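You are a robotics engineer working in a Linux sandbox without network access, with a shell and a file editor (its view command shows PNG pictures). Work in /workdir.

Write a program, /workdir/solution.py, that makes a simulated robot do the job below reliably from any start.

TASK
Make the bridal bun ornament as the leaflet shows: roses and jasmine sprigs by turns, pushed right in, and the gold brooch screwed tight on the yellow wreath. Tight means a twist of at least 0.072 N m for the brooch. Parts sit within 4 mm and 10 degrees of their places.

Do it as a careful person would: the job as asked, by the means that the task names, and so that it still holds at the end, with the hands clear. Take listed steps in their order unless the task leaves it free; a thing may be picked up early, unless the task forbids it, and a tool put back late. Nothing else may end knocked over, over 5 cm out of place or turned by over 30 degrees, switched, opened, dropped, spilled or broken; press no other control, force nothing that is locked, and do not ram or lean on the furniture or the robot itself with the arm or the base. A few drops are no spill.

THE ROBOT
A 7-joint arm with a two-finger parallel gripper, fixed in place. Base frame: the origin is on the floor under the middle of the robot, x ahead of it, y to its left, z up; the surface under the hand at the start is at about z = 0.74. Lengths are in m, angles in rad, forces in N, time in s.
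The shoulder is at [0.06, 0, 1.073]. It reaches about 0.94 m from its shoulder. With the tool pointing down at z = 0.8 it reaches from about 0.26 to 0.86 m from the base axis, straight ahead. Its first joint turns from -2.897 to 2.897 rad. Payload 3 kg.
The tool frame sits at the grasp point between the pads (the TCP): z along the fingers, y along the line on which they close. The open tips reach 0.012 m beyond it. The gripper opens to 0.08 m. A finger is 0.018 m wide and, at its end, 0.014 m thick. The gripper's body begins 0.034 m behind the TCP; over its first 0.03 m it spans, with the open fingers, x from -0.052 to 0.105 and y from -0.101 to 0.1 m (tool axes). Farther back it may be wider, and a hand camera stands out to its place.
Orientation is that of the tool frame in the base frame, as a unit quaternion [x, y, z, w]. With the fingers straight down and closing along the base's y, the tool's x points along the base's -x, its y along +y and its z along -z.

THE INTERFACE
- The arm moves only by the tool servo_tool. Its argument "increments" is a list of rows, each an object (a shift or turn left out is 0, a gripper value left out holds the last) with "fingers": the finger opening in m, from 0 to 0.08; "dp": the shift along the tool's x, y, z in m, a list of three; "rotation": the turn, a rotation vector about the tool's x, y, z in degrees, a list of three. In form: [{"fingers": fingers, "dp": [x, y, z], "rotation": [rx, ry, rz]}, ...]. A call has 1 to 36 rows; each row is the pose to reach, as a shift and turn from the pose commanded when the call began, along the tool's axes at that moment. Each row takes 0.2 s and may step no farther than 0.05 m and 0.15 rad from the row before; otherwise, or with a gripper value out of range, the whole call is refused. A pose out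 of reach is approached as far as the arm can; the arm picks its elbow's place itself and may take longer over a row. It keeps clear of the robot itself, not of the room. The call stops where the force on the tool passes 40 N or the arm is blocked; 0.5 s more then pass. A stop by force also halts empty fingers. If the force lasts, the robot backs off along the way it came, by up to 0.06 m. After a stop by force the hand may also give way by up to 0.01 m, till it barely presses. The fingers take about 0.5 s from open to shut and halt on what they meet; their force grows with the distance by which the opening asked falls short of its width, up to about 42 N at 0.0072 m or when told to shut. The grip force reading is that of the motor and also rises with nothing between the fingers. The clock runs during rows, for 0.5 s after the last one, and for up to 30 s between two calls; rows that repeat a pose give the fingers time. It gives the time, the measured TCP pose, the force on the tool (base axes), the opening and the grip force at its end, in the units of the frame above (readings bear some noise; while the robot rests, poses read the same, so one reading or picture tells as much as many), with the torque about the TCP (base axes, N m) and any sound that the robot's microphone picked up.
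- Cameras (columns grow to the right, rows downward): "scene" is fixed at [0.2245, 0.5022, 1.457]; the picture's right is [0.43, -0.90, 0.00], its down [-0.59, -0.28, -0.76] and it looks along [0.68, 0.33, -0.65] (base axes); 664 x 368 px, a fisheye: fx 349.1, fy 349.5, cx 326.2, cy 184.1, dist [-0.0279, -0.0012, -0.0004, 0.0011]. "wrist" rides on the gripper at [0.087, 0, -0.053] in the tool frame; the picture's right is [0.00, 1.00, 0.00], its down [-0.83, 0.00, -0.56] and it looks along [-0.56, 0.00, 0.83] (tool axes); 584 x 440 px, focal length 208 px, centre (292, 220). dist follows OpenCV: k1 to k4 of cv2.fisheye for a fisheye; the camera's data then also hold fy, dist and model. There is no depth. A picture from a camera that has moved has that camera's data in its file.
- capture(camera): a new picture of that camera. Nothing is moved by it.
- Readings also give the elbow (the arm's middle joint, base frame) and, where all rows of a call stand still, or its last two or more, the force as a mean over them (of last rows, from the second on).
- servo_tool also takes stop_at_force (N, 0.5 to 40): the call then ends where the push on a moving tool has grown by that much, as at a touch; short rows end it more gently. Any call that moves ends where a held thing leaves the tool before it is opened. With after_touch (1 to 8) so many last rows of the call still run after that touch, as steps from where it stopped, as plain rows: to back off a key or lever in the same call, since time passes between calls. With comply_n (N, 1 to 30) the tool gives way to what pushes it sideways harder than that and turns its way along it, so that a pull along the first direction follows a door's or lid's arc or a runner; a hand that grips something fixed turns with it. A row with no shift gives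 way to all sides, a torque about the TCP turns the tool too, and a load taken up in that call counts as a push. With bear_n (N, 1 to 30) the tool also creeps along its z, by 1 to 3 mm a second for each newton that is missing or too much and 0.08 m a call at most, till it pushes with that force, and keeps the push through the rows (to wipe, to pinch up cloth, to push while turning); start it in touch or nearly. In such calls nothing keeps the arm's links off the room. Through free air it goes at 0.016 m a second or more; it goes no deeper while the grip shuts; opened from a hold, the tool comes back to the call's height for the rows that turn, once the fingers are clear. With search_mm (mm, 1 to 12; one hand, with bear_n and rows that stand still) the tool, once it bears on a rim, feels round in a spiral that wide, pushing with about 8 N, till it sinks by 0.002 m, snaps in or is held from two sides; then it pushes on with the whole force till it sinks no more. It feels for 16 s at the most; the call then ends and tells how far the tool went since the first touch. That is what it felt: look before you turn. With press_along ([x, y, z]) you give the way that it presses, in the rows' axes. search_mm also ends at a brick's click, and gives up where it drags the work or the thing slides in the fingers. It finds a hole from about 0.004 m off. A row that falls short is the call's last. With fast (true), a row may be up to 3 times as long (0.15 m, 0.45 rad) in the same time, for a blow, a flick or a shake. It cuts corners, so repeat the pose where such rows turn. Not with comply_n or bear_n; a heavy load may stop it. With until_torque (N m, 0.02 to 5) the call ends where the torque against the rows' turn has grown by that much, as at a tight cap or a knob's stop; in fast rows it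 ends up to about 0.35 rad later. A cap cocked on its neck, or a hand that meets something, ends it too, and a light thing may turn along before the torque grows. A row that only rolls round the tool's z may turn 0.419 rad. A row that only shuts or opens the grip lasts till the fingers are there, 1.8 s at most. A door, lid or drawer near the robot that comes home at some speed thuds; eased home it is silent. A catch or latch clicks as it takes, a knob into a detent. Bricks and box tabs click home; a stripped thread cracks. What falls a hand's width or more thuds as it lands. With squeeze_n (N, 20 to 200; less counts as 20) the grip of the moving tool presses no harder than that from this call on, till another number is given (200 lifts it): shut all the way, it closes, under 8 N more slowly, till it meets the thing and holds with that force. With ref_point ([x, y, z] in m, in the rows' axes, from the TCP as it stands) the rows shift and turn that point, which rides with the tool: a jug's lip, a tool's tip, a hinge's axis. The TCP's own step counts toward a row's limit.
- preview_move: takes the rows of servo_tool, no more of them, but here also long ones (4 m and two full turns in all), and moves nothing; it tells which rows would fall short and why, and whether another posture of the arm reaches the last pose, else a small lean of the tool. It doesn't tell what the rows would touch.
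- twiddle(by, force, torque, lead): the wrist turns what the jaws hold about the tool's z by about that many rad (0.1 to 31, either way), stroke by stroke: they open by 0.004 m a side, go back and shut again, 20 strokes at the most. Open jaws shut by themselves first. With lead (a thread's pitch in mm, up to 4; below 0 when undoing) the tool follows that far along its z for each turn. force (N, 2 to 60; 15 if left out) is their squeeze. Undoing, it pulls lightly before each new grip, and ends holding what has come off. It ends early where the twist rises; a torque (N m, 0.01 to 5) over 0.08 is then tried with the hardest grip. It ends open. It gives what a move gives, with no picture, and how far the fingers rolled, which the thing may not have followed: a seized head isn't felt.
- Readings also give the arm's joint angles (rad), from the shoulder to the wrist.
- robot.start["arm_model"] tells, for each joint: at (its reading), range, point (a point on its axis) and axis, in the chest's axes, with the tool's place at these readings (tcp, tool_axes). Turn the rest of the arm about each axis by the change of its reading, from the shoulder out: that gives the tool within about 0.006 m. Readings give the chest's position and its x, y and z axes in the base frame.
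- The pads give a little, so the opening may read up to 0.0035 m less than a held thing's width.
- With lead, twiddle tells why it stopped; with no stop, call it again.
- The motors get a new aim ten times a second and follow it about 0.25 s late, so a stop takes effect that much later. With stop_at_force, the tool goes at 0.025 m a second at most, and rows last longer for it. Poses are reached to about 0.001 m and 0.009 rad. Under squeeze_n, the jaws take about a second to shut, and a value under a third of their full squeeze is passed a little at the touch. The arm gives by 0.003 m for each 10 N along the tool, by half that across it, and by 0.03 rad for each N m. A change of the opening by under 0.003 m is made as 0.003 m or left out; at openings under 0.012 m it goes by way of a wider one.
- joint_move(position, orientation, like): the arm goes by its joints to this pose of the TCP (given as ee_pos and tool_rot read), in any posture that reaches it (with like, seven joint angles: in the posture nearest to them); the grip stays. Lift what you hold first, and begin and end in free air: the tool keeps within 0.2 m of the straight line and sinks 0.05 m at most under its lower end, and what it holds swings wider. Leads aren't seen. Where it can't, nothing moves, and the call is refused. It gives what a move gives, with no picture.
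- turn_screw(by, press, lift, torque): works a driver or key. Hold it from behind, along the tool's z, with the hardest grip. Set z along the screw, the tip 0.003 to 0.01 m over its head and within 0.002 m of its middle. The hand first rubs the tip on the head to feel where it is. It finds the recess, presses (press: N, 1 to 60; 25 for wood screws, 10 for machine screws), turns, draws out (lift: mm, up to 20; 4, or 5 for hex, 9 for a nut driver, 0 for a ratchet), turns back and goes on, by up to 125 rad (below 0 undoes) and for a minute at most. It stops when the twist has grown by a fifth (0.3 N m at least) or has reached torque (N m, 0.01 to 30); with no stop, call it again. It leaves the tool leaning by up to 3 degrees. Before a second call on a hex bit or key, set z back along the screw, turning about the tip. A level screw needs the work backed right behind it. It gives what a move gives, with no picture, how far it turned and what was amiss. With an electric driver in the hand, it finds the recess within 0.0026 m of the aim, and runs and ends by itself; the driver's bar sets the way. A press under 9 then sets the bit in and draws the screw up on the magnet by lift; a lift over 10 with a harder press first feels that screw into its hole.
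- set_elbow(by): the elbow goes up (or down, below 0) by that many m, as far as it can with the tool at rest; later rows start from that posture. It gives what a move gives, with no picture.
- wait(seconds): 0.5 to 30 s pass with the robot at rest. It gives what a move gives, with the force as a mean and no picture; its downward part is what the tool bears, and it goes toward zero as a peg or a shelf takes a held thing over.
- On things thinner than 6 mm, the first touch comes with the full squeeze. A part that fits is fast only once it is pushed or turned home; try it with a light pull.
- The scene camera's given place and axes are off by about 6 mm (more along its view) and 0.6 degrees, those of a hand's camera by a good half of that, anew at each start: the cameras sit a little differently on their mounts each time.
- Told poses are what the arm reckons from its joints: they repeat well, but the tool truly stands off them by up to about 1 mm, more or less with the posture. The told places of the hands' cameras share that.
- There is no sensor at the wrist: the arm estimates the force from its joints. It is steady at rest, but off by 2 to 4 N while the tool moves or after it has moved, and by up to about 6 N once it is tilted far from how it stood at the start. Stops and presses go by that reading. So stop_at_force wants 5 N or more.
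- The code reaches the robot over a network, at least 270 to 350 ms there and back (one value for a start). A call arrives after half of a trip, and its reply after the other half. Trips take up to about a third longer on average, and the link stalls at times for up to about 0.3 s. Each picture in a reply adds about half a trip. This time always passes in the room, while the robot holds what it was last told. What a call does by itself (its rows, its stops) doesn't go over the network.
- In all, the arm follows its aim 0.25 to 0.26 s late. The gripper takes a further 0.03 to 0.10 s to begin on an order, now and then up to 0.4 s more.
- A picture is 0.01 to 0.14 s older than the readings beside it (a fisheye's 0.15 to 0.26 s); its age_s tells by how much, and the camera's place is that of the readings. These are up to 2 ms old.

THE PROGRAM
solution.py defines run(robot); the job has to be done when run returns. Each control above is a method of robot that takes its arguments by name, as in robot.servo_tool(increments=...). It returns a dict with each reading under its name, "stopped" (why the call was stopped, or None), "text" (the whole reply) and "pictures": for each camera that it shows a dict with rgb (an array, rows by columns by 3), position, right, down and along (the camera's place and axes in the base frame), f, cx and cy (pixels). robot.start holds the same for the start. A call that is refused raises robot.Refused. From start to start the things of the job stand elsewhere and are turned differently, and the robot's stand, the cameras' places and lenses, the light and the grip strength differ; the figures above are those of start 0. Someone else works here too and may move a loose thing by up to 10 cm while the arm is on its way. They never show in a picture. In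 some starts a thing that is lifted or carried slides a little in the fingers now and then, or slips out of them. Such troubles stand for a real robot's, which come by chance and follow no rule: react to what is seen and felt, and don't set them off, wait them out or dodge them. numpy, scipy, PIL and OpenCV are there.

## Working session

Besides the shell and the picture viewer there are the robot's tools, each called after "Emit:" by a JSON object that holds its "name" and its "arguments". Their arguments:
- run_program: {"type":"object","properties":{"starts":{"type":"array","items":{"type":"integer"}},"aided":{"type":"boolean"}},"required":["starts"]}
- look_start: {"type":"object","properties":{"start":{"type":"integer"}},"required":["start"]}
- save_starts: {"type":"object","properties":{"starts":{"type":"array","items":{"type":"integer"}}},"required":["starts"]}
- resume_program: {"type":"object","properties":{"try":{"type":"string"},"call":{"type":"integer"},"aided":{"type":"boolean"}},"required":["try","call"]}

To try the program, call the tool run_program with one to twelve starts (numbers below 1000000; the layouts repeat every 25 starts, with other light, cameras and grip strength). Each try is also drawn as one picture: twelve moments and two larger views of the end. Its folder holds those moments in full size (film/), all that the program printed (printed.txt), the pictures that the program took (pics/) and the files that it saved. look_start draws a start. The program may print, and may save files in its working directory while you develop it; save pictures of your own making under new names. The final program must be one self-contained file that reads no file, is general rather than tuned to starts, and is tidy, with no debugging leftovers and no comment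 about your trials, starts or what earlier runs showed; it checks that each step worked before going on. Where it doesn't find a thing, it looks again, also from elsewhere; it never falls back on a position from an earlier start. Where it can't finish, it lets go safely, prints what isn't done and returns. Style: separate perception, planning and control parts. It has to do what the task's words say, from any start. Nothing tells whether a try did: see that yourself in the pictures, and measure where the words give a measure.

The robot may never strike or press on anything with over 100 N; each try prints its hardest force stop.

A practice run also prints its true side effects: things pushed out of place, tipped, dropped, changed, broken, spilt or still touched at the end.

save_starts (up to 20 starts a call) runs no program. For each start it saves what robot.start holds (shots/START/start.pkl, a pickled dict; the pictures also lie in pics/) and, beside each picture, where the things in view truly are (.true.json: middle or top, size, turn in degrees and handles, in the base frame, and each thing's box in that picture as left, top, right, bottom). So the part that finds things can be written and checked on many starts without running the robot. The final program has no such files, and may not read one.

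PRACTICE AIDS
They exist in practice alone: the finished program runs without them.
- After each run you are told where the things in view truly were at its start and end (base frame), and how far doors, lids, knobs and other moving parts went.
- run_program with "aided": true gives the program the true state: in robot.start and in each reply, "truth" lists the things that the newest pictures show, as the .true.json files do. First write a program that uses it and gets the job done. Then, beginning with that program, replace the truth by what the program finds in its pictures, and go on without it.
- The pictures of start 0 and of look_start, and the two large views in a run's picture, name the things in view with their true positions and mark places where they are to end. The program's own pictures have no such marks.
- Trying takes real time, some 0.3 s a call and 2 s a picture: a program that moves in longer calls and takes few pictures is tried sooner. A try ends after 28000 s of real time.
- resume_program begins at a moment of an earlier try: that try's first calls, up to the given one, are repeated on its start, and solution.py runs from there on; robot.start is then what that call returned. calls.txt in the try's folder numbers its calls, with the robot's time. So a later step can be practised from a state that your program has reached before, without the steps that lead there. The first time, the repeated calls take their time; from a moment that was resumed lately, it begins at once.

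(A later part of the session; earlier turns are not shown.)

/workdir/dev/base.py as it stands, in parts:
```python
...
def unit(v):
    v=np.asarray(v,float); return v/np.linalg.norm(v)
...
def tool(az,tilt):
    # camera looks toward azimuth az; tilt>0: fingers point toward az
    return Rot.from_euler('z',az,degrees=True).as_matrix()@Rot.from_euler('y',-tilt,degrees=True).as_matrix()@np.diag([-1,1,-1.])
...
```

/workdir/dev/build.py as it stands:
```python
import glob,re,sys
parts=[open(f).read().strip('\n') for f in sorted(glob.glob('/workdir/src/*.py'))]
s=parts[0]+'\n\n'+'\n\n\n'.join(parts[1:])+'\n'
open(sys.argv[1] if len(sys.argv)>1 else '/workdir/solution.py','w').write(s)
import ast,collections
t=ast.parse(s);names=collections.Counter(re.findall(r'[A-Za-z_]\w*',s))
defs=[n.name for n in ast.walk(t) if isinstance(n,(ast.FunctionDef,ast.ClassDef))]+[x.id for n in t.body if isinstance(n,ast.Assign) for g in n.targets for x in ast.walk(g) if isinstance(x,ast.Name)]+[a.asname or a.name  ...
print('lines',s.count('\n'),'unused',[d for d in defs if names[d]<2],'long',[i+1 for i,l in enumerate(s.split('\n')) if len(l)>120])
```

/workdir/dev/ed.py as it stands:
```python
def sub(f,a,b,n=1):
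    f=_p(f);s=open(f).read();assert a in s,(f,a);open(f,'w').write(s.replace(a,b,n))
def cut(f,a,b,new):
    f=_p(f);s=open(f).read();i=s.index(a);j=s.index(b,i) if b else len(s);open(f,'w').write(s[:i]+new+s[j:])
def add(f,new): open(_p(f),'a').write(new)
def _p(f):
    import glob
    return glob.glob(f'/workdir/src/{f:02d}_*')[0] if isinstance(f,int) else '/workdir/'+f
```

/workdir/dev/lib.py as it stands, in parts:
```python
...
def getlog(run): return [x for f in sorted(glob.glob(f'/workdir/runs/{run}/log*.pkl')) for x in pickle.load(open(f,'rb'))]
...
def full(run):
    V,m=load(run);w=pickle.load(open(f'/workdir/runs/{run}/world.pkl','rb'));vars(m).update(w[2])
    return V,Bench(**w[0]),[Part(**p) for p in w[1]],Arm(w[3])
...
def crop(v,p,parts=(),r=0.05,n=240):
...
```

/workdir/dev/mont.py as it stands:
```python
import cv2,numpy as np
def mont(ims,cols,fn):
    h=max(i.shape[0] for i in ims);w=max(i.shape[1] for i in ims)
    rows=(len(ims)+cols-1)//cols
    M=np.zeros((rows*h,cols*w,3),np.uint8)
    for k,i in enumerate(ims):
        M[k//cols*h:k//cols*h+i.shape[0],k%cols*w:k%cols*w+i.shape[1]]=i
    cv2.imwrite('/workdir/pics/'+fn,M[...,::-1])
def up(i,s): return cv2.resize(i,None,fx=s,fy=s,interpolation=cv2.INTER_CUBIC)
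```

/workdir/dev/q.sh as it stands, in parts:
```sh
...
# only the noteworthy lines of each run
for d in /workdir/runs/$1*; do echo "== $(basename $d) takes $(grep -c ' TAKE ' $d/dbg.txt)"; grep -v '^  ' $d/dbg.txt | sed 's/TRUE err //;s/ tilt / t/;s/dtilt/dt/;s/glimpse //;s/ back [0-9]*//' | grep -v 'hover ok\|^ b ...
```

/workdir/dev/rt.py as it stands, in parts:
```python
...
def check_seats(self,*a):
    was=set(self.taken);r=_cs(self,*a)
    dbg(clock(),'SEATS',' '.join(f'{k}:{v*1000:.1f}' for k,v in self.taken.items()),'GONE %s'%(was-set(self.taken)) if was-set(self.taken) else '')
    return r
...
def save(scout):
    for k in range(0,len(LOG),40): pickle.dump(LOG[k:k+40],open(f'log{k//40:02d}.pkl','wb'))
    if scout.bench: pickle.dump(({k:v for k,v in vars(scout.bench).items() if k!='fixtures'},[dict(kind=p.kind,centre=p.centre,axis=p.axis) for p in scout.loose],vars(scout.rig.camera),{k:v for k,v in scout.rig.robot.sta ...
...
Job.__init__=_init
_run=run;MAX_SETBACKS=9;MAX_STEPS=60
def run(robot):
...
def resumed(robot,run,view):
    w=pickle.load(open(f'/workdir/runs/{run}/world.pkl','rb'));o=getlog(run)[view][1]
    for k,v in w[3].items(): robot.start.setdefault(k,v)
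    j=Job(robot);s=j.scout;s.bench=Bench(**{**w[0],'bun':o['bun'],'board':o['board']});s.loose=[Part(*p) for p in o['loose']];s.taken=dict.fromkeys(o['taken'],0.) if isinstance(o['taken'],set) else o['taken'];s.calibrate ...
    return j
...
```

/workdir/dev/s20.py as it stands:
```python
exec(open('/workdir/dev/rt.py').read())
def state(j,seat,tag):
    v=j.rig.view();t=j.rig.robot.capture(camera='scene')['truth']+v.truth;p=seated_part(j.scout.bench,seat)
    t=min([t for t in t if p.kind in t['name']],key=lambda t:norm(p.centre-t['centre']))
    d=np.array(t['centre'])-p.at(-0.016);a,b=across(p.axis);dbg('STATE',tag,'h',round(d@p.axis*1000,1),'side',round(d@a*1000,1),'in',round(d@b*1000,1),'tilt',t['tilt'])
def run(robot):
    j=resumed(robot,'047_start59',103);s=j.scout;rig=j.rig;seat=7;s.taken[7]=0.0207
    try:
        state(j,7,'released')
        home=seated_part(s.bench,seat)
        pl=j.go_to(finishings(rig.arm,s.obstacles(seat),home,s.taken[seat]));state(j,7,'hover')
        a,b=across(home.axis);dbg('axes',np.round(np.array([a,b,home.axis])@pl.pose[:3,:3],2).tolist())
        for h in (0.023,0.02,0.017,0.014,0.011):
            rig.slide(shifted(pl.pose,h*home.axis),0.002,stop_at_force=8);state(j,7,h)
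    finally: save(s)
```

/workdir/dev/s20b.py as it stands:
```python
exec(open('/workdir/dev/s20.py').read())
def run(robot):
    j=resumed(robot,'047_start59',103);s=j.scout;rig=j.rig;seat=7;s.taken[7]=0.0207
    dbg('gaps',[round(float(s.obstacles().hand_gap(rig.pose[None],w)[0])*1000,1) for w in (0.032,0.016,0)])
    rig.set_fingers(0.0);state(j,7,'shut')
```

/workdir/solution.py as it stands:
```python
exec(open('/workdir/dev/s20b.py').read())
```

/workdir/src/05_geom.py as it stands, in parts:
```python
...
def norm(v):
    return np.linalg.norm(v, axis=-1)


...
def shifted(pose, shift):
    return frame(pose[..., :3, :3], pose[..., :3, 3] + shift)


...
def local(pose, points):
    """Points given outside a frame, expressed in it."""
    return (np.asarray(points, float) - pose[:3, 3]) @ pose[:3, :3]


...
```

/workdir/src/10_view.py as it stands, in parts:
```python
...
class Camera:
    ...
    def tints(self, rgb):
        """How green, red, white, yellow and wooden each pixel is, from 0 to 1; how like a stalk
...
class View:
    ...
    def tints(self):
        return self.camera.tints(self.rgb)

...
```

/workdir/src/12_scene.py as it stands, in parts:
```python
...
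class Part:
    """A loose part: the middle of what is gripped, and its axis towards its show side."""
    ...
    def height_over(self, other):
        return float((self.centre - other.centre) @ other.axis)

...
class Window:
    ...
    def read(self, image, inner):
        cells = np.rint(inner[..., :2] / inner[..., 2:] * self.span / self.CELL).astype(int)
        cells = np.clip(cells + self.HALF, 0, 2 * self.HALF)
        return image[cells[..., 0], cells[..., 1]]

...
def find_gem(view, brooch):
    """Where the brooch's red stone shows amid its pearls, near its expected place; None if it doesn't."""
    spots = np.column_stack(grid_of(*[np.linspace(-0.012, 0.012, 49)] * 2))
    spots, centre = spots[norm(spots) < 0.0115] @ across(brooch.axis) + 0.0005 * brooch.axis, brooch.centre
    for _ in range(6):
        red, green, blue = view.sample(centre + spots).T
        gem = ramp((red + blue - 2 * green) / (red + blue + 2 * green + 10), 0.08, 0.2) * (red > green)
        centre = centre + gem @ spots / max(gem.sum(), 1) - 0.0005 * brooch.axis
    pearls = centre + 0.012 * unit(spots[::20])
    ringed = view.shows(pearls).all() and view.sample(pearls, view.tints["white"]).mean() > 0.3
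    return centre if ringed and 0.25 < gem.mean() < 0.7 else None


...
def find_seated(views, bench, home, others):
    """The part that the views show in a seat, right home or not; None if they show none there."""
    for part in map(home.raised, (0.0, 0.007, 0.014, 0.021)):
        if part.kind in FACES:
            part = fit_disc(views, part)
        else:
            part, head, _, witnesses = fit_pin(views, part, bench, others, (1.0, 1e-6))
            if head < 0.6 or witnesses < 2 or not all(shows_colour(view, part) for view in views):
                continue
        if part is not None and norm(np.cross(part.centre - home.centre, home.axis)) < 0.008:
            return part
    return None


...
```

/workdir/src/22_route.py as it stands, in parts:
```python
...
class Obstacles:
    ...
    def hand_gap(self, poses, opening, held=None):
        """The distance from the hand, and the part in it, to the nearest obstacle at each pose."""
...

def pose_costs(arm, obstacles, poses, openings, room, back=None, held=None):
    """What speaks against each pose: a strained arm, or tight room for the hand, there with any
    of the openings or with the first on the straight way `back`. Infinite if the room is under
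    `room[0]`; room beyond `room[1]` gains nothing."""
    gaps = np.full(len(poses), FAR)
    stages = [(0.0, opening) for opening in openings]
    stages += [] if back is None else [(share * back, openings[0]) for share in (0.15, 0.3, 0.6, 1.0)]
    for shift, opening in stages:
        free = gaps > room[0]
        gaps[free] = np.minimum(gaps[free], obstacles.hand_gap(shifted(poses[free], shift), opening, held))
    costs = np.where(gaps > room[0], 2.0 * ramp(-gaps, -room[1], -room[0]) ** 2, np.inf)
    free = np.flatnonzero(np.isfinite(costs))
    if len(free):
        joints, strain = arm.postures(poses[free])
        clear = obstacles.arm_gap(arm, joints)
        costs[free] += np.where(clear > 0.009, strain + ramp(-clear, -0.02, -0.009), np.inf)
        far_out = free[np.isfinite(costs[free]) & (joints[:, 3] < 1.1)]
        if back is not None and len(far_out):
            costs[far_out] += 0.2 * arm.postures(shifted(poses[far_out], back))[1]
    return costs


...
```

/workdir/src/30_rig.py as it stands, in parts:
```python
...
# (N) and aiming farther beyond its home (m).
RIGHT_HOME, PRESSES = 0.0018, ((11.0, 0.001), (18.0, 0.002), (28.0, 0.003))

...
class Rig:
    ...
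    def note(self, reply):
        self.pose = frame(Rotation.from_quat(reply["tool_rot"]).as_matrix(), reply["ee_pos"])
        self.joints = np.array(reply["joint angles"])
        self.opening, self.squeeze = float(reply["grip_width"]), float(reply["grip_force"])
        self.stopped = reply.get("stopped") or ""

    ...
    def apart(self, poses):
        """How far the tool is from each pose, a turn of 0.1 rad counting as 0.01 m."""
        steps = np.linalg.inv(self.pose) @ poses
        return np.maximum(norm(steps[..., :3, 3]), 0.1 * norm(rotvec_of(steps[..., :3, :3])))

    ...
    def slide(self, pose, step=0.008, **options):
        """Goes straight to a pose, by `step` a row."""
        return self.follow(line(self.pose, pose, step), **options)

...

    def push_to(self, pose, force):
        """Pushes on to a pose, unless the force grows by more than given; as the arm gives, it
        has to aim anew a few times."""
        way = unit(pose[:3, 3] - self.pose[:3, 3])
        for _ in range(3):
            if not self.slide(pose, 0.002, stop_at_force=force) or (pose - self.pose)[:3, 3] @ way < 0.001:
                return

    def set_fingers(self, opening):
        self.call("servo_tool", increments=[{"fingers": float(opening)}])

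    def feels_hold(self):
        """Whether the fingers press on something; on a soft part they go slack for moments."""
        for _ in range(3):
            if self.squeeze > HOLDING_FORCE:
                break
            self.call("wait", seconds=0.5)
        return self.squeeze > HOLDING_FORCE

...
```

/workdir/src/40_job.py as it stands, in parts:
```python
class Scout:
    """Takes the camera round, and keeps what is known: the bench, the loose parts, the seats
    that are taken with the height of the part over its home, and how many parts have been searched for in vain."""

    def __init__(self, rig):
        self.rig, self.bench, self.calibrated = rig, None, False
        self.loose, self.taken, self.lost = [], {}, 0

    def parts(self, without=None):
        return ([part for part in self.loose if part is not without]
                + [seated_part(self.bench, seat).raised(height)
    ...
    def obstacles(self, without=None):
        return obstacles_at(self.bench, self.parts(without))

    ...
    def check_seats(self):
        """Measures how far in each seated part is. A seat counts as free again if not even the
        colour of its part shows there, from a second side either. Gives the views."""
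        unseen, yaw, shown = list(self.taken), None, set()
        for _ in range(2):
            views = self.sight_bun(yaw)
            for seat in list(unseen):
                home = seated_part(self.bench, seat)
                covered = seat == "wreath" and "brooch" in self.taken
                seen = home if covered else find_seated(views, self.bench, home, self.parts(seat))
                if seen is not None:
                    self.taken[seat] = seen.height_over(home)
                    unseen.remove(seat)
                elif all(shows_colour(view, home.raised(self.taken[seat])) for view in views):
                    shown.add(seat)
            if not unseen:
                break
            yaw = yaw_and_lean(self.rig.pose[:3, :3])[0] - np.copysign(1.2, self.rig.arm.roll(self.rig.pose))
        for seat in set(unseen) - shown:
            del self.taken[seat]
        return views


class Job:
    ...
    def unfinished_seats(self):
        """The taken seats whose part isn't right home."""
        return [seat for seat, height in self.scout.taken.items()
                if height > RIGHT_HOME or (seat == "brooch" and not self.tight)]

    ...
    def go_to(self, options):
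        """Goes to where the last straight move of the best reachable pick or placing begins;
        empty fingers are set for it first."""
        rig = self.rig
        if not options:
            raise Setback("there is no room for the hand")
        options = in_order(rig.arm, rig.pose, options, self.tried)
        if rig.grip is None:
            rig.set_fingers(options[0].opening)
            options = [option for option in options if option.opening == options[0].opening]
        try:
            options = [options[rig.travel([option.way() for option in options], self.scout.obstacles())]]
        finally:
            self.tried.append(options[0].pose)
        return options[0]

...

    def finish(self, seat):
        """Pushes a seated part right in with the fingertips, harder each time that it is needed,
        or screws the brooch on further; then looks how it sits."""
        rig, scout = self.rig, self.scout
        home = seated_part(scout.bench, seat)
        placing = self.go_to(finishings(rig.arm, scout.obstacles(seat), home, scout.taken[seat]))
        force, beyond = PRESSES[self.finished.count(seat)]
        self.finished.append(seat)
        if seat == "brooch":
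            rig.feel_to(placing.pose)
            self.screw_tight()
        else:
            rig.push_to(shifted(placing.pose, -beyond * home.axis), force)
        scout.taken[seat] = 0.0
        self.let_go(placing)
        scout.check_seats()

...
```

```bash
cd /workdir && python - <<'E'
exec(open('dev/ed.py').read())
sub(12,'view.tints["white"]).mean() > 0.3','view.tints["white"]).mean() > 0.2')
sub(12,"home.axis)) < 0.008:","home.axis)) < 0.011:")
# clearance before fingers are set
sub(22,'''def pose_costs(''','''def finger_room(obstacles, pose, openings):
    """The pose, drawn back along the tool as far as the fingers need to move between two openings."""
    poses = shifted(pose, -np.outer(np.linspace(0.0, 0.03, 7), pose[:3, 2]))
    gaps = np.min([obstacles.hand_gap(poses, opening) for opening in np.linspace(*openings, 5)], axis=0)
    return poses[np.minimum(gaps, 0.009).argmax()]


def pose_costs(''')
sub(30,'''    def feels_hold(self):''','''    def ready_fingers(self, opening, obstacles):
        """Sets the empty fingers without brushing anything."""
        pose = finger_room(obstacles, self.pose, (self.opening, opening))
        if self.apart(pose) > 0.001:
            self.slide(pose)
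        self.set_fingers(opening)

    def feels_hold(self):''')
sub(40,"rig.set_fingers(options[0].opening)","rig.ready_fingers(options[0].opening, self.scout.obstacles())")
sub(30,'''        self.joints = np.array(reply["joint angles"])
''','''        self.joints, self.force = np.array(reply["joint angles"]), np.array(reply["force"])
''')
cut(30,"    def push_to(","    def set_fingers",'''    def push_to(self, pose, force):
        """Pushes on to a pose, unless that takes more than the given force; as the arm gives, it
        has to aim anew a few times."""
        way, idle = unit(pose[:3, 3] - self.pose[:3, 3]), self.force
        for _ in range(3):
            spare = force - max((idle - self.force) @ way, 0.0)
            if (spare < 0 or not self.slide(pose, 0.002, stop_at_force=max(spare, TOUCH))
                    or (pose - self.pose)[:3, 3] @ way < 0.001):
                return

''')
sub(30,"(28.0, 0.003)","(26.0, 0.003)")
sub(40,'''    that are taken with the height of the part over its home, and how many parts have been searched for in vain."""''',
'''    that are taken with the height of the part over its home, how far aside of its seat's axis each of
    these was last seen, and how many parts have been searched for in vain."""''')
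sub(40,"self.loose, self.taken, self.lost = [], {}, 0","self.loose, self.taken, self.aside, self.lost = [], {}, {}, 0")
sub(40,'''                    self.taken[seat] = seen.height_over(home)
''','''                    self.taken[seat] = seen.height_over(home)
                    self.aside[seat] = seen.centre - home.at(self.taken[seat])
''')
sub(40,'''        else:
            rig.push_to(shifted(placing.pose, -beyond''','''        else:
            self.straighten(placing, scout.taken[seat], scout.aside.pop(seat, 0 * UP))
            rig.push_to(shifted(placing.pose, -beyond''')
sub(40,'''    def finish(self, seat):''','''    def straighten(self, placing, height, aside):
        """Sets the fingertips on a pin that stands cocked in its eyelet and draws its head onto the axis."""
        rig, axis = self.rig, placing.part.axis
        if placing.part.kind in PIN_KINDS and norm(aside) > 0.0025:
            rig.slide(shifted(rig.pose, aside))
            rig.push_to(shifted(placing.pose, aside + (height - 0.002) * axis), TOUCH)
            rig.slide(shifted(rig.pose, -1.2 * aside - 0.0015 * axis), 0.001, stop_at_force=2 * TOUCH)

    def finish(self, seat):''')
sub('dev/rt.py',"f'{k}:{v*1000:.1f}' for","f'{k}:{v*1000:.1f}'+('~%.1f'%(norm(self.aside[k])*1000) if norm(self.aside.get(k,0*UP))>.002 else '') for")
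E
cat > dev/s21.py <<'E'
exec(open('/workdir/dev/s20.py').read())
def run(robot):
    j=resumed(robot,'047_start59',104);s=j.scout;rig=j.rig;j.finished=[7]
    try:
        s.check_seats()
        for _ in range(2):
            if 7 in j.unfinished_seats(): j.finish(7);state(j,7,'after')
    finally: save(s)
E
echo "exec(open('/workdir/dev/s21.py').read())" > solution.py
```

```text
(no output)
```

Emit:
{"name": "resume_program", "arguments": {"try": "047_start59", "call": 371, "aided": true}}

```text
start 59: the program ran to its end; ended at 845 s after 30 calls; force stops 0; side effects: none; picture: runs/050_start59/film.png
truly, at the start (base frame, m): rose pin middle [0.553, 0.16, 0.765], turned -123.0 degrees; jasmine sprig middle [0.495, 0.386, 0.765], turned -138.0 degrees; rose pin middle [0.161, 0.692, 0.764], turned -11.0 degrees; jasmine sprig middle [0.411, 0.679, 0.749], turned -97.0 degrees; rose pin middle [0.17, 0.469, 0.766], turned -129.0 degrees; jasmine sprig middle [0.294, 0.608, 0.78], turned 155.0 degrees; rose pin middle [0.449, 0.301, 0.78], turned -158.0 degrees; jasmine sprig middle [0.376, 0.265, 0.749], turned -149.0 degrees; rose pin middle [0.374, 0.621, 0.765], turned 161.0 degrees; jasmine sprig middle [0.521, 0.228, 0.765], turned 164.0 degrees; crown wreath middle [0.213, 0.633, 0.768], turned -45.0 degrees; brooch middle [0.598, 0.247, 0.771], turned 135.0 degrees
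truly, at the end (base frame, m): rose pin middle [0.394, 0.404, 0.81], turned -31.0 degrees; jasmine sprig middle [0.422, 0.401, 0.81], turned -64.0 degrees; rose pin middle [0.456, 0.467, 0.81], turned -67.0 degrees; jasmine sprig middle [0.411, 0.679, 0.749], turned -97.0 degrees; rose pin middle [0.448, 0.413, 0.81], turned -18.0 degrees; jasmine sprig middle [0.435, 0.487, 0.811], turned -139.0 degrees; rose pin middle [0.369, 0.453, 0.81], turned 178.0 degrees; jasmine sprig middle [0.374, 0.425, 0.81], turned 85.0 degrees; rose pin middle [0.408, 0.492, 0.81], turned -23.0 degrees; jasmine sprig middle [0.383, 0.478, 0.81], turned -27.0 degrees; crown wreath middle [0.213, 0.633, 0.768], turned -45.0 degrees; brooch middle [0.598, 0.247, 0.771], turned 135.0 degrees; bun pad middle [0.415, 0.446, 0.793], turned -45.0 degrees; bun board middle [0.407, 0.438, 0.759], turned -45.0 degrees; bun ornament leaflet middle [0.588, 0.66, 0.873], turned -48.0 degrees
```

```bash
cd /workdir; grep -v 'view\|sight_bun' runs/050*/dbg.txt | cut -c1-140
```

```text
  794.7 __init__ w0.0/34.7 F[0,-1,-2]     
 bun 2 ('[-0.1,0.2,0.0]', -0.0) E[0.4,0.5]0.1 blooms E[0.3,0.7]0.4
800s v2 SEATS 6:-0.4 8:0.0 4:-0.1 2:0.4 0:-0.5~2.4 3:0.3 5:0.3 9:0.5 7:10.3~4.1 
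  802.5 ready_fingers w0.0/34.8 F[-4,1,0]     
  807.6 finish w0.0/34.3 F[-1,0,0] err [-0.4,0.0,-0.3] 0.3    
808s v2 FINISH [-16,-40,73] tilt 25 c1.9 lean 22 back 24
  808.7 straighten w0.0/34.3 F[-1,0,-2] err [0.9,-1.0,-0.6] 0.2    
  811.2 push_to w0.0/34.7 F[0,0,-1] err [-0.3,0.4,2.8] 0.3 stopped in row 8: the force on the tool changed by as much as was asked; the comm
  813.3 straighten w0.0/33.8 F[-2,-1,1] err [0.1,0.2,0.9] 0.0    
  815.6 push_to w0.0/34.5 F[-1,1,2] err [0.9,-0.1,7.5] 0.2 stopped in row 7: the force on the tool changed by as much as was asked; the comm
  817.0 let_go w0.0/34.7 F[0,2,-1] err [0.3,-0.1,-0.4] 0.0    
 bun 2 ('[0.1,0.3,-0.0]', 0.0) E[-0.4,-0.4]0.1 blooms E[0.1,-0.2]0.9
822s v4 SEATS 6:-0.4 8:-0.5 4:-0.4~2.2 2:-0.0~2.1 0:-0.4 3:0.4 5:-0.2 9:0.2 7:5.6~2.8 
STATE after h 6.4 side 0.3 in 1.6 tilt 19
  825.8 ready_fingers w0.0/34.9 F[-2,0,-2]     
  828.3 finish w0.0/35.4 F[-2,0,-1] err [0.6,0.2,0.0] 0.2    
828s v5 FINISH [-16,-39,73] tilt 25 c2.0 lean 25 back 24
  829.4 straighten w0.0/35.2 F[0,0,-2] err [-0.9,0.0,0.2] 0.2    
  832.7 push_to w0.0/34.3 F[0,0,-1] err [0.3,0.7,1.7] 0.3 stopped in row 11: the force on the tool changed by as much as was asked; the comm
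  834.4 straighten w0.0/34.9 F[-2,0,1] err [0.6,-0.4,0.6] 0.1    
  836.0 push_to w0.0/34.5 F[-2,-3,3] err [-0.3,-0.4,0.6] 0.3    
  837.6 let_go w0.0/34.8 F[-1,1,-1] err [-0.1,0.7,-0.9] 0.1    
 bun 2 ('[0.2,0.3,0.0]', -0.0) E[0.0,-0.3]0.1 blooms E[-0.5,-0.6]0.2
842s v7 SEATS 6:-0.6~2.1 8:-0.2 4:-0.3~2.0 2:-0.1 0:-0.3 3:0.4 5:0.0 9:0.2 7:-0.0 
STATE after h -0.4 side -0.2 in -0.5 tilt 26
```

```bash
cd /workdir && python - <<'E'
exec(open('dev/ed.py').read())
sub(40,"-1.2 * aside","-1.6 * aside")
sub(30,"((11.0, 0.001), (18.0, 0.002), (26.0, 0.003))","((11.0, 0.001), (14.0, 0.002), (19.0, 0.002), (26.0, 0.003))")
E
for s in 56 58 60 64 65; do echo == $s; grep -v '^  view\|^  [0-9.]* \(inspect\|tour\|sight_bun\)' runs/047_start$s/dbg.txt | sed 's/TRUE err //;s/dtilt/dt/' | grep -B4 -A1 'SETBACK the [jrhf]' | cut -c1-105 | grep -v SEATS; done; echo; sed -n '/FIT brooch/,$p' runs/047_start51/dbg.txt | grep 'TWISTS\|bun 2\|run_down' | cut -c1-150; grep -h TWISTS runs/047*/dbg.txt | cut -d' ' -f3-
```

```text
== 56
  0.0 __init__ w80.0/0.1 F[0,0,0]     
52s v11 SETBACK the jasmine is not where it was
  56.2 raise_elbow w80.0/0.0 F[0,0,-1]     
== 58
 glimpse 78 hover ok 0.93 0.98 d[0.1,0.1,-0.3] a-80d48>a-79d48 [-0.1,0.1,0.2] dt -3 (90)
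  589.3 take w36.9/0.0 F[0,0,2] err [2.9,-0.2,18.4] 0.2 stopped in row 13: the force on the tool changed 
  590.3 take w36.9/0.0 F[0,0,1] err [-0.1,-0.2,0.1] 0.0    
  592.1 take w36.9/0.0 F[0,-1,2] err [3.2,0.2,18.5] 0.2 stopped in row 4: the force on the tool changed b
592s v79 SETBACK the hand met something on its way down
  593.7 take w36.9/0.0 F[-1,0,0] err [-0.2,-0.1,-0.1] 0.4    
604s v81 SETBACK the jasmine is not where it was
  617.7 take w36.9/0.0 F[-2,0,2]     
--
  866.5 feels_hold w22.9/0.1 F[0,0,2]     
  868.0 feels_hold w22.9/0.1 F[0,0,3]     
  869.3 feels_hold w22.9/0.1 F[0,0,3]     
 glimpse 113 held NONE 0.00 0.15 d[0.4,1.7,0.2] a20d7>a20d7 [-60.5,-29.1,-41.3] dt -1 (26)
869s v114 SETBACK the jasmine has slid in the fingers
  876.1 lay_down w22.9/0.1 F[-1,2,1] err [1.3,0.2,-1.3] 0.5    
== 60
  479.7 nudge w79.4/0.0 F[2,0,1] err [0.3,0.3,0.1] 0.3    
  483.8 nudge w79.4/0.0 F[3,0,0] err [-0.3,0.5,-0.5] 0.3    
  484.9 nudge w79.4/0.0 F[2,1,1] err [-0.3,-0.2,1.1] 0.1    
  487.0 nudge w79.4/0.2 F[3,1,0] err [-0.5,0.1,-0.7] 0.1    
493s v55 SETBACK the rose is not where it was
  504.8 take w36.7/0.1 F[4,0,-1]     
== 64
  1292.1 lay_down w22.9/0.0 F[0,-1,0] err [0.3,-0.1,14.9] 0.2 stopped in row 11: the held thing left the 
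  1293.4 feels_hold w22.9/0.1 F[1,0,-1] err [0.2,-0.2,14.9] 0.2    
  1294.8 feels_hold w22.9/0.2 F[1,0,-1] err [0.2,-0.2,14.9] 0.2    
  1296.2 feels_hold w22.9/0.0 F[1,0,-1] err [0.2,-0.2,14.9] 0.2    
1296s v140 SETBACK the jasmine is not in the fingers
 bun 6 ('[-0.0,0.0,-0.0]', 0.5) E[-0.4,0.7]0.2 blooms E[-0.9,1.2]-0.6
== 65
  78.9 feels_hold w23.5/0.1 F[0,-1,-1]     
  80.2 feels_hold w23.5/0.0 F[0,-1,-1]     
  81.6 feels_hold w23.5/0.0 F[0,-1,-1]     
  82.9 shut_on w37.5/0.0 F[0,-1,-1]     
83s v12 SETBACK the fingers miss the rose
  85.3 take w37.5/0.0 F[-1,-2,-1] err [-0.6,-0.2,-0.0] 0.3    
--
111s v15 LAY_DOWN [275,-75,15] tilt 90 c0.9 lean 1 back 45
  114.5 lay_down w23.5/1.8 F[0,-1,0] err [-0.3,0.0,-0.3] 0.3    
  116.2 let_go w39.3/0.2 F[0,-1,0]     
  118.2 let_go w39.3/0.0 F[0,-2,-2] err [0.3,0.4,0.6] 0.2    
130s v17 SETBACK the rose is not where it was
  152.1 take w37.3/0.1 F[0,0,-1]     

  1278.5 run_down w47.8/0.1 F[0,0,0]    16.581 
  1349.7 run_down w47.7/0.0 F[0,-1,1]    15.708 
1460s v160 TWISTS 0.45 inf inf inf 0.78 inf 0.89 0.02 0.02 0.01 0.01
 bun 2 ('[3.7,-3.6,0.0]', -15.0) E[0.1,0.7]-0.5 blooms E[0.5,-0.3]-0.5
TWISTS 0.45 inf inf inf 0.78 inf 0.89 0.02 0.02 0.01 0.01
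TWISTS 0.13 inf inf inf 1.06 inf inf inf 1.03 inf 0.63 0.25 0.29 0.02 0.02
TWISTS inf inf inf inf 1.52 0.01 0.03 0.02 0.02
TWISTS 1.42 inf inf inf 1.53 0.05 0.03 0.22 0.04
TWISTS 0.37 inf inf inf inf 0.07 0.38 inf 0.32 inf 0.13 inf 0.33 0.06 1.04 0.07 0.02 0.03 0.07
TWISTS inf 1.17 inf 0.12 inf inf 0.88 0.80 0.04 0.02 0.03 0.02
TWISTS inf inf inf 1.44 inf inf inf 1.64 0.01 0.01 0.02 0.01
TWISTS inf inf 0.11 inf 1.07 inf inf inf 0.12 1.47 0.02 0.02 0.00 0.01
TWISTS inf inf inf inf inf 1.51 0.02 0.02 0.01 0.03
TWISTS inf inf inf inf 1.56 0.04 0.03 0.03 0.01
TWISTS inf 0.08 inf inf inf 1.48 0.02 0.02 0.02 0.03
```

```bash
cd /workdir && sed -n '/FIT brooch/,$p' runs/047_start51/dbg.txt | grep -v 'view\|glimpse' | sed 's/stopped in //;s/the torque grew.*/TQ/' | cut -c1-80 | sed -n 2,30p; for d in runs/04[27]*; do grep -A9 TWISTS $d/dbg.txt | grep -m1 'bun 2' | cut -c8-34; done | tr '\n' ' '; cat > dev/t2.py <<'E'
exec(open('/workdir/dev/lib.py').read())
ims=[]
V,B,P,arm=full('047_start58');L=getlog('047_start58');v=V[78]
p=min((Part(*q) for q in L[78][1]['loose']),key=lambda q:norm(q.centre-v.tool[:3,3]+0.045*UP));print(local(B.board,p.centre),local(B.leaflet,p.centre))
ims+=[cv2.resize(np.uint8(v.rgb),(398,300)),crop(V[79],p.centre,[p],r=0.07,n=300)]
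V,B,P,arm=full('047_start65');L=getlog('047_start65');v=V[11]
p=min((Part(*q) for q in L[11][1]['loose']),key=lambda q:norm(q.centre-v.tool[:3,3]+0.045*UP));ims+=[crop(v,p.centre,[p],r=0.05,n=300)]
mont(ims,3,'m1.png')
E
python dev/t2.py; grep -B1 'view 78 take' runs/047_start58/dbg.txt | head -1;  grep -B1 -A9 'view 11 take' runs/047_start65/dbg.txt | cut -c1-110
```

```text
  1214.0 bring_home w30.7/18.5 F[1,1,2] err [0.3,-0.3,-0.2] 0.3    
  1216.2 bring_home w30.7/18.9 F[0,2,2] err [0.4,0.5,0.6] 0.4    
  1278.5 run_down w47.8/0.1 F[0,0,0]    16.581 
  1349.7 run_down w47.7/0.0 F[0,-1,1]    15.708 
  1356.0 wind_back w47.7/0.1 F[1,-1,0] err [0.1,-0.4,-0.1] 0.3    
  1357.2 screw_tight w31.2/18.4 F[1,-1,0]     
  1361.5 twist w31.0/18.1 F[1,0,2]  row 14: TQ
  1370.3 twist w31.2/18.4 F[-2,-6,11]     
  1372.2 ease_off w31.0/17.8 F[0,0,1]     
  1373.4 ease_off w48.2/0.1 F[0,0,0]     
  1378.8 wind_back w48.2/0.0 F[0,0,1] err [0.3,0.0,-0.1] 0.5    
  1380.2 screw_tight w31.2/18.4 F[0,0,1]     
  1389.5 twist w31.2/18.1 F[-1,-3,9]     
  1391.3 ease_off w31.2/18.2 F[1,0,1]     
  1392.5 ease_off w48.2/0.1 F[1,0,1]     
  1397.0 wind_back w48.2/0.0 F[1,-1,1] err [-0.2,0.3,1.0] 0.4    
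  1398.4 screw_tight w31.0/19.0 F[1,-1,1]     
  1406.5 twist w31.0/17.8 F[-3,-3,8]     
  1408.3 ease_off w31.0/18.5 F[-1,-1,3]     
  1410.0 ease_off w48.2/0.0 F[0,-1,0]     
  1414.4 wind_back w48.2/0.0 F[0,0,0] err [-0.3,-0.3,-0.3] 0.1    
  1415.8 screw_tight w31.0/17.9 F[0,0,0]     
  1423.1 twist w31.0/18.2 F[-1,-1,3]  row 19: TQ
  1431.9 twist w31.0/18.3 F[-2,-4,10]     
  1433.8 ease_off w31.0/18.3 F[0,-1,1]     
  1435.0 ease_off w48.0/0.1 F[0,-1,1]     
  1440.5 wind_back w48.0/0.0 F[0,-1,1] err [0.5,-0.1,0.1] 0.1    
  1441.9 screw_tight w30.6/18.0 F[0,-1,1]     
  1448.6 twist w30.6/18.7 F[-2,-2,2]  row 22: TQ
('[1.7,-1.4,0.0]', -0.4) E[ ('[-0.0,-5.0,0.0]', -3.5) E ('[-2.9,-0.6,0.0]', -1.6) E ('[-2.2,-1.5,0.0]', -0.1) E ('[3.7,-3.6,0.0]', -15.0) E ('[2.8,-3.2,0.0]', -5.8) E[ ('[0.4,-2.2,0.0]', -1.0) E[ ('[1.4,-3.0,0.0]', -0.9) E[ ('[0.4,1.2,0.0]', -8.6) E[0 ('[0.1,-3.3,0.0]', -9.5) E[ ('[3.4,0.4,0.0]', -3.8) E[- ('[-0.5,-0.9,0.0]', -3.8) E ('[-0.1,0.5,0.0]', -5.5) E[ ('[1.0,-2.0,0.0]', -2.7) E[ ('[1.9,-0.4,0.0]', -11.0) E [-0.2252  0.0525  0.0135] [-0.1892 -0.1495  0.0255]
585s v78 TAKE jasmine [-225,53,13] tilt 87 a-80d4 c3.7 lean 7 TRUE err [-0.0,0.2,-0.2] dtilt -3 (90)
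64s v11 TAKE rose [71,-96,13] tilt 91 a70d9 c4.6 lean 23 TRUE err [0.4,-1.7,-0.8] dtilt 1 (90)
  view 11 take
 glimpse 11 hover ok 0.98 1.00 d[-0.4,-0.2,0.4] a70d51>a71d51 TRUE err [0.5,1.7,0.7] dtilt 1 (90)
  69.7 take w37.5/0.1 F[0,-1,0] err [0.2,-0.4,-0.1] 0.3    
  70.8 shut_on w23.5/0.0 F[0,-1,-1]     
  72.2 feels_hold w23.5/0.1 F[0,-1,-1]     
  73.6 feels_hold w23.5/0.0 F[0,-1,-1]     
  74.9 feels_hold w23.5/0.0 F[0,-1,-1]     
  76.3 shut_on w37.5/0.0 F[0,-1,-1]     
  77.5 shut_on w23.5/0.1 F[0,-1,-1]     
  78.9 feels_hold w23.5/0.1 F[0,-1,-1]     
```

View /workdir/pics/m1.png

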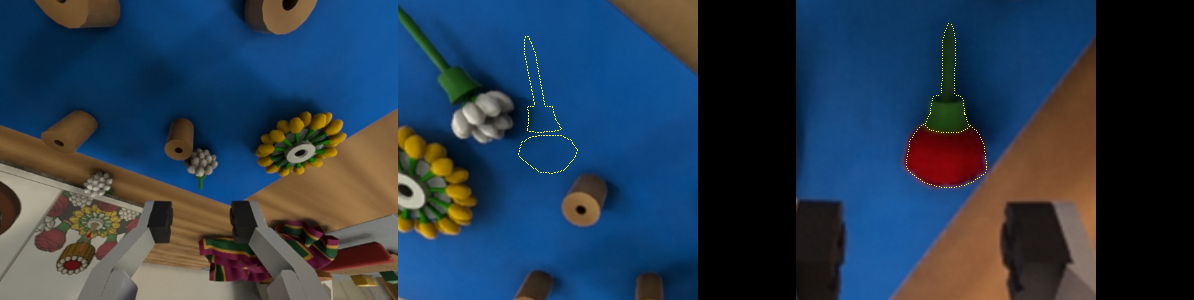

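```bash
cd /workdir && sed -i 's/MAX_SETBACKS=9;MAX_STEPS=60/MAX_SETBACKS=14;MAX_STEPS=75/' dev/rt.py && echo "exec(open('/workdir/dev/rt.py').read())" > solution.py && python dev/build.py /tmp/x.py
```

```text
lines 2514 unused [] long []
```

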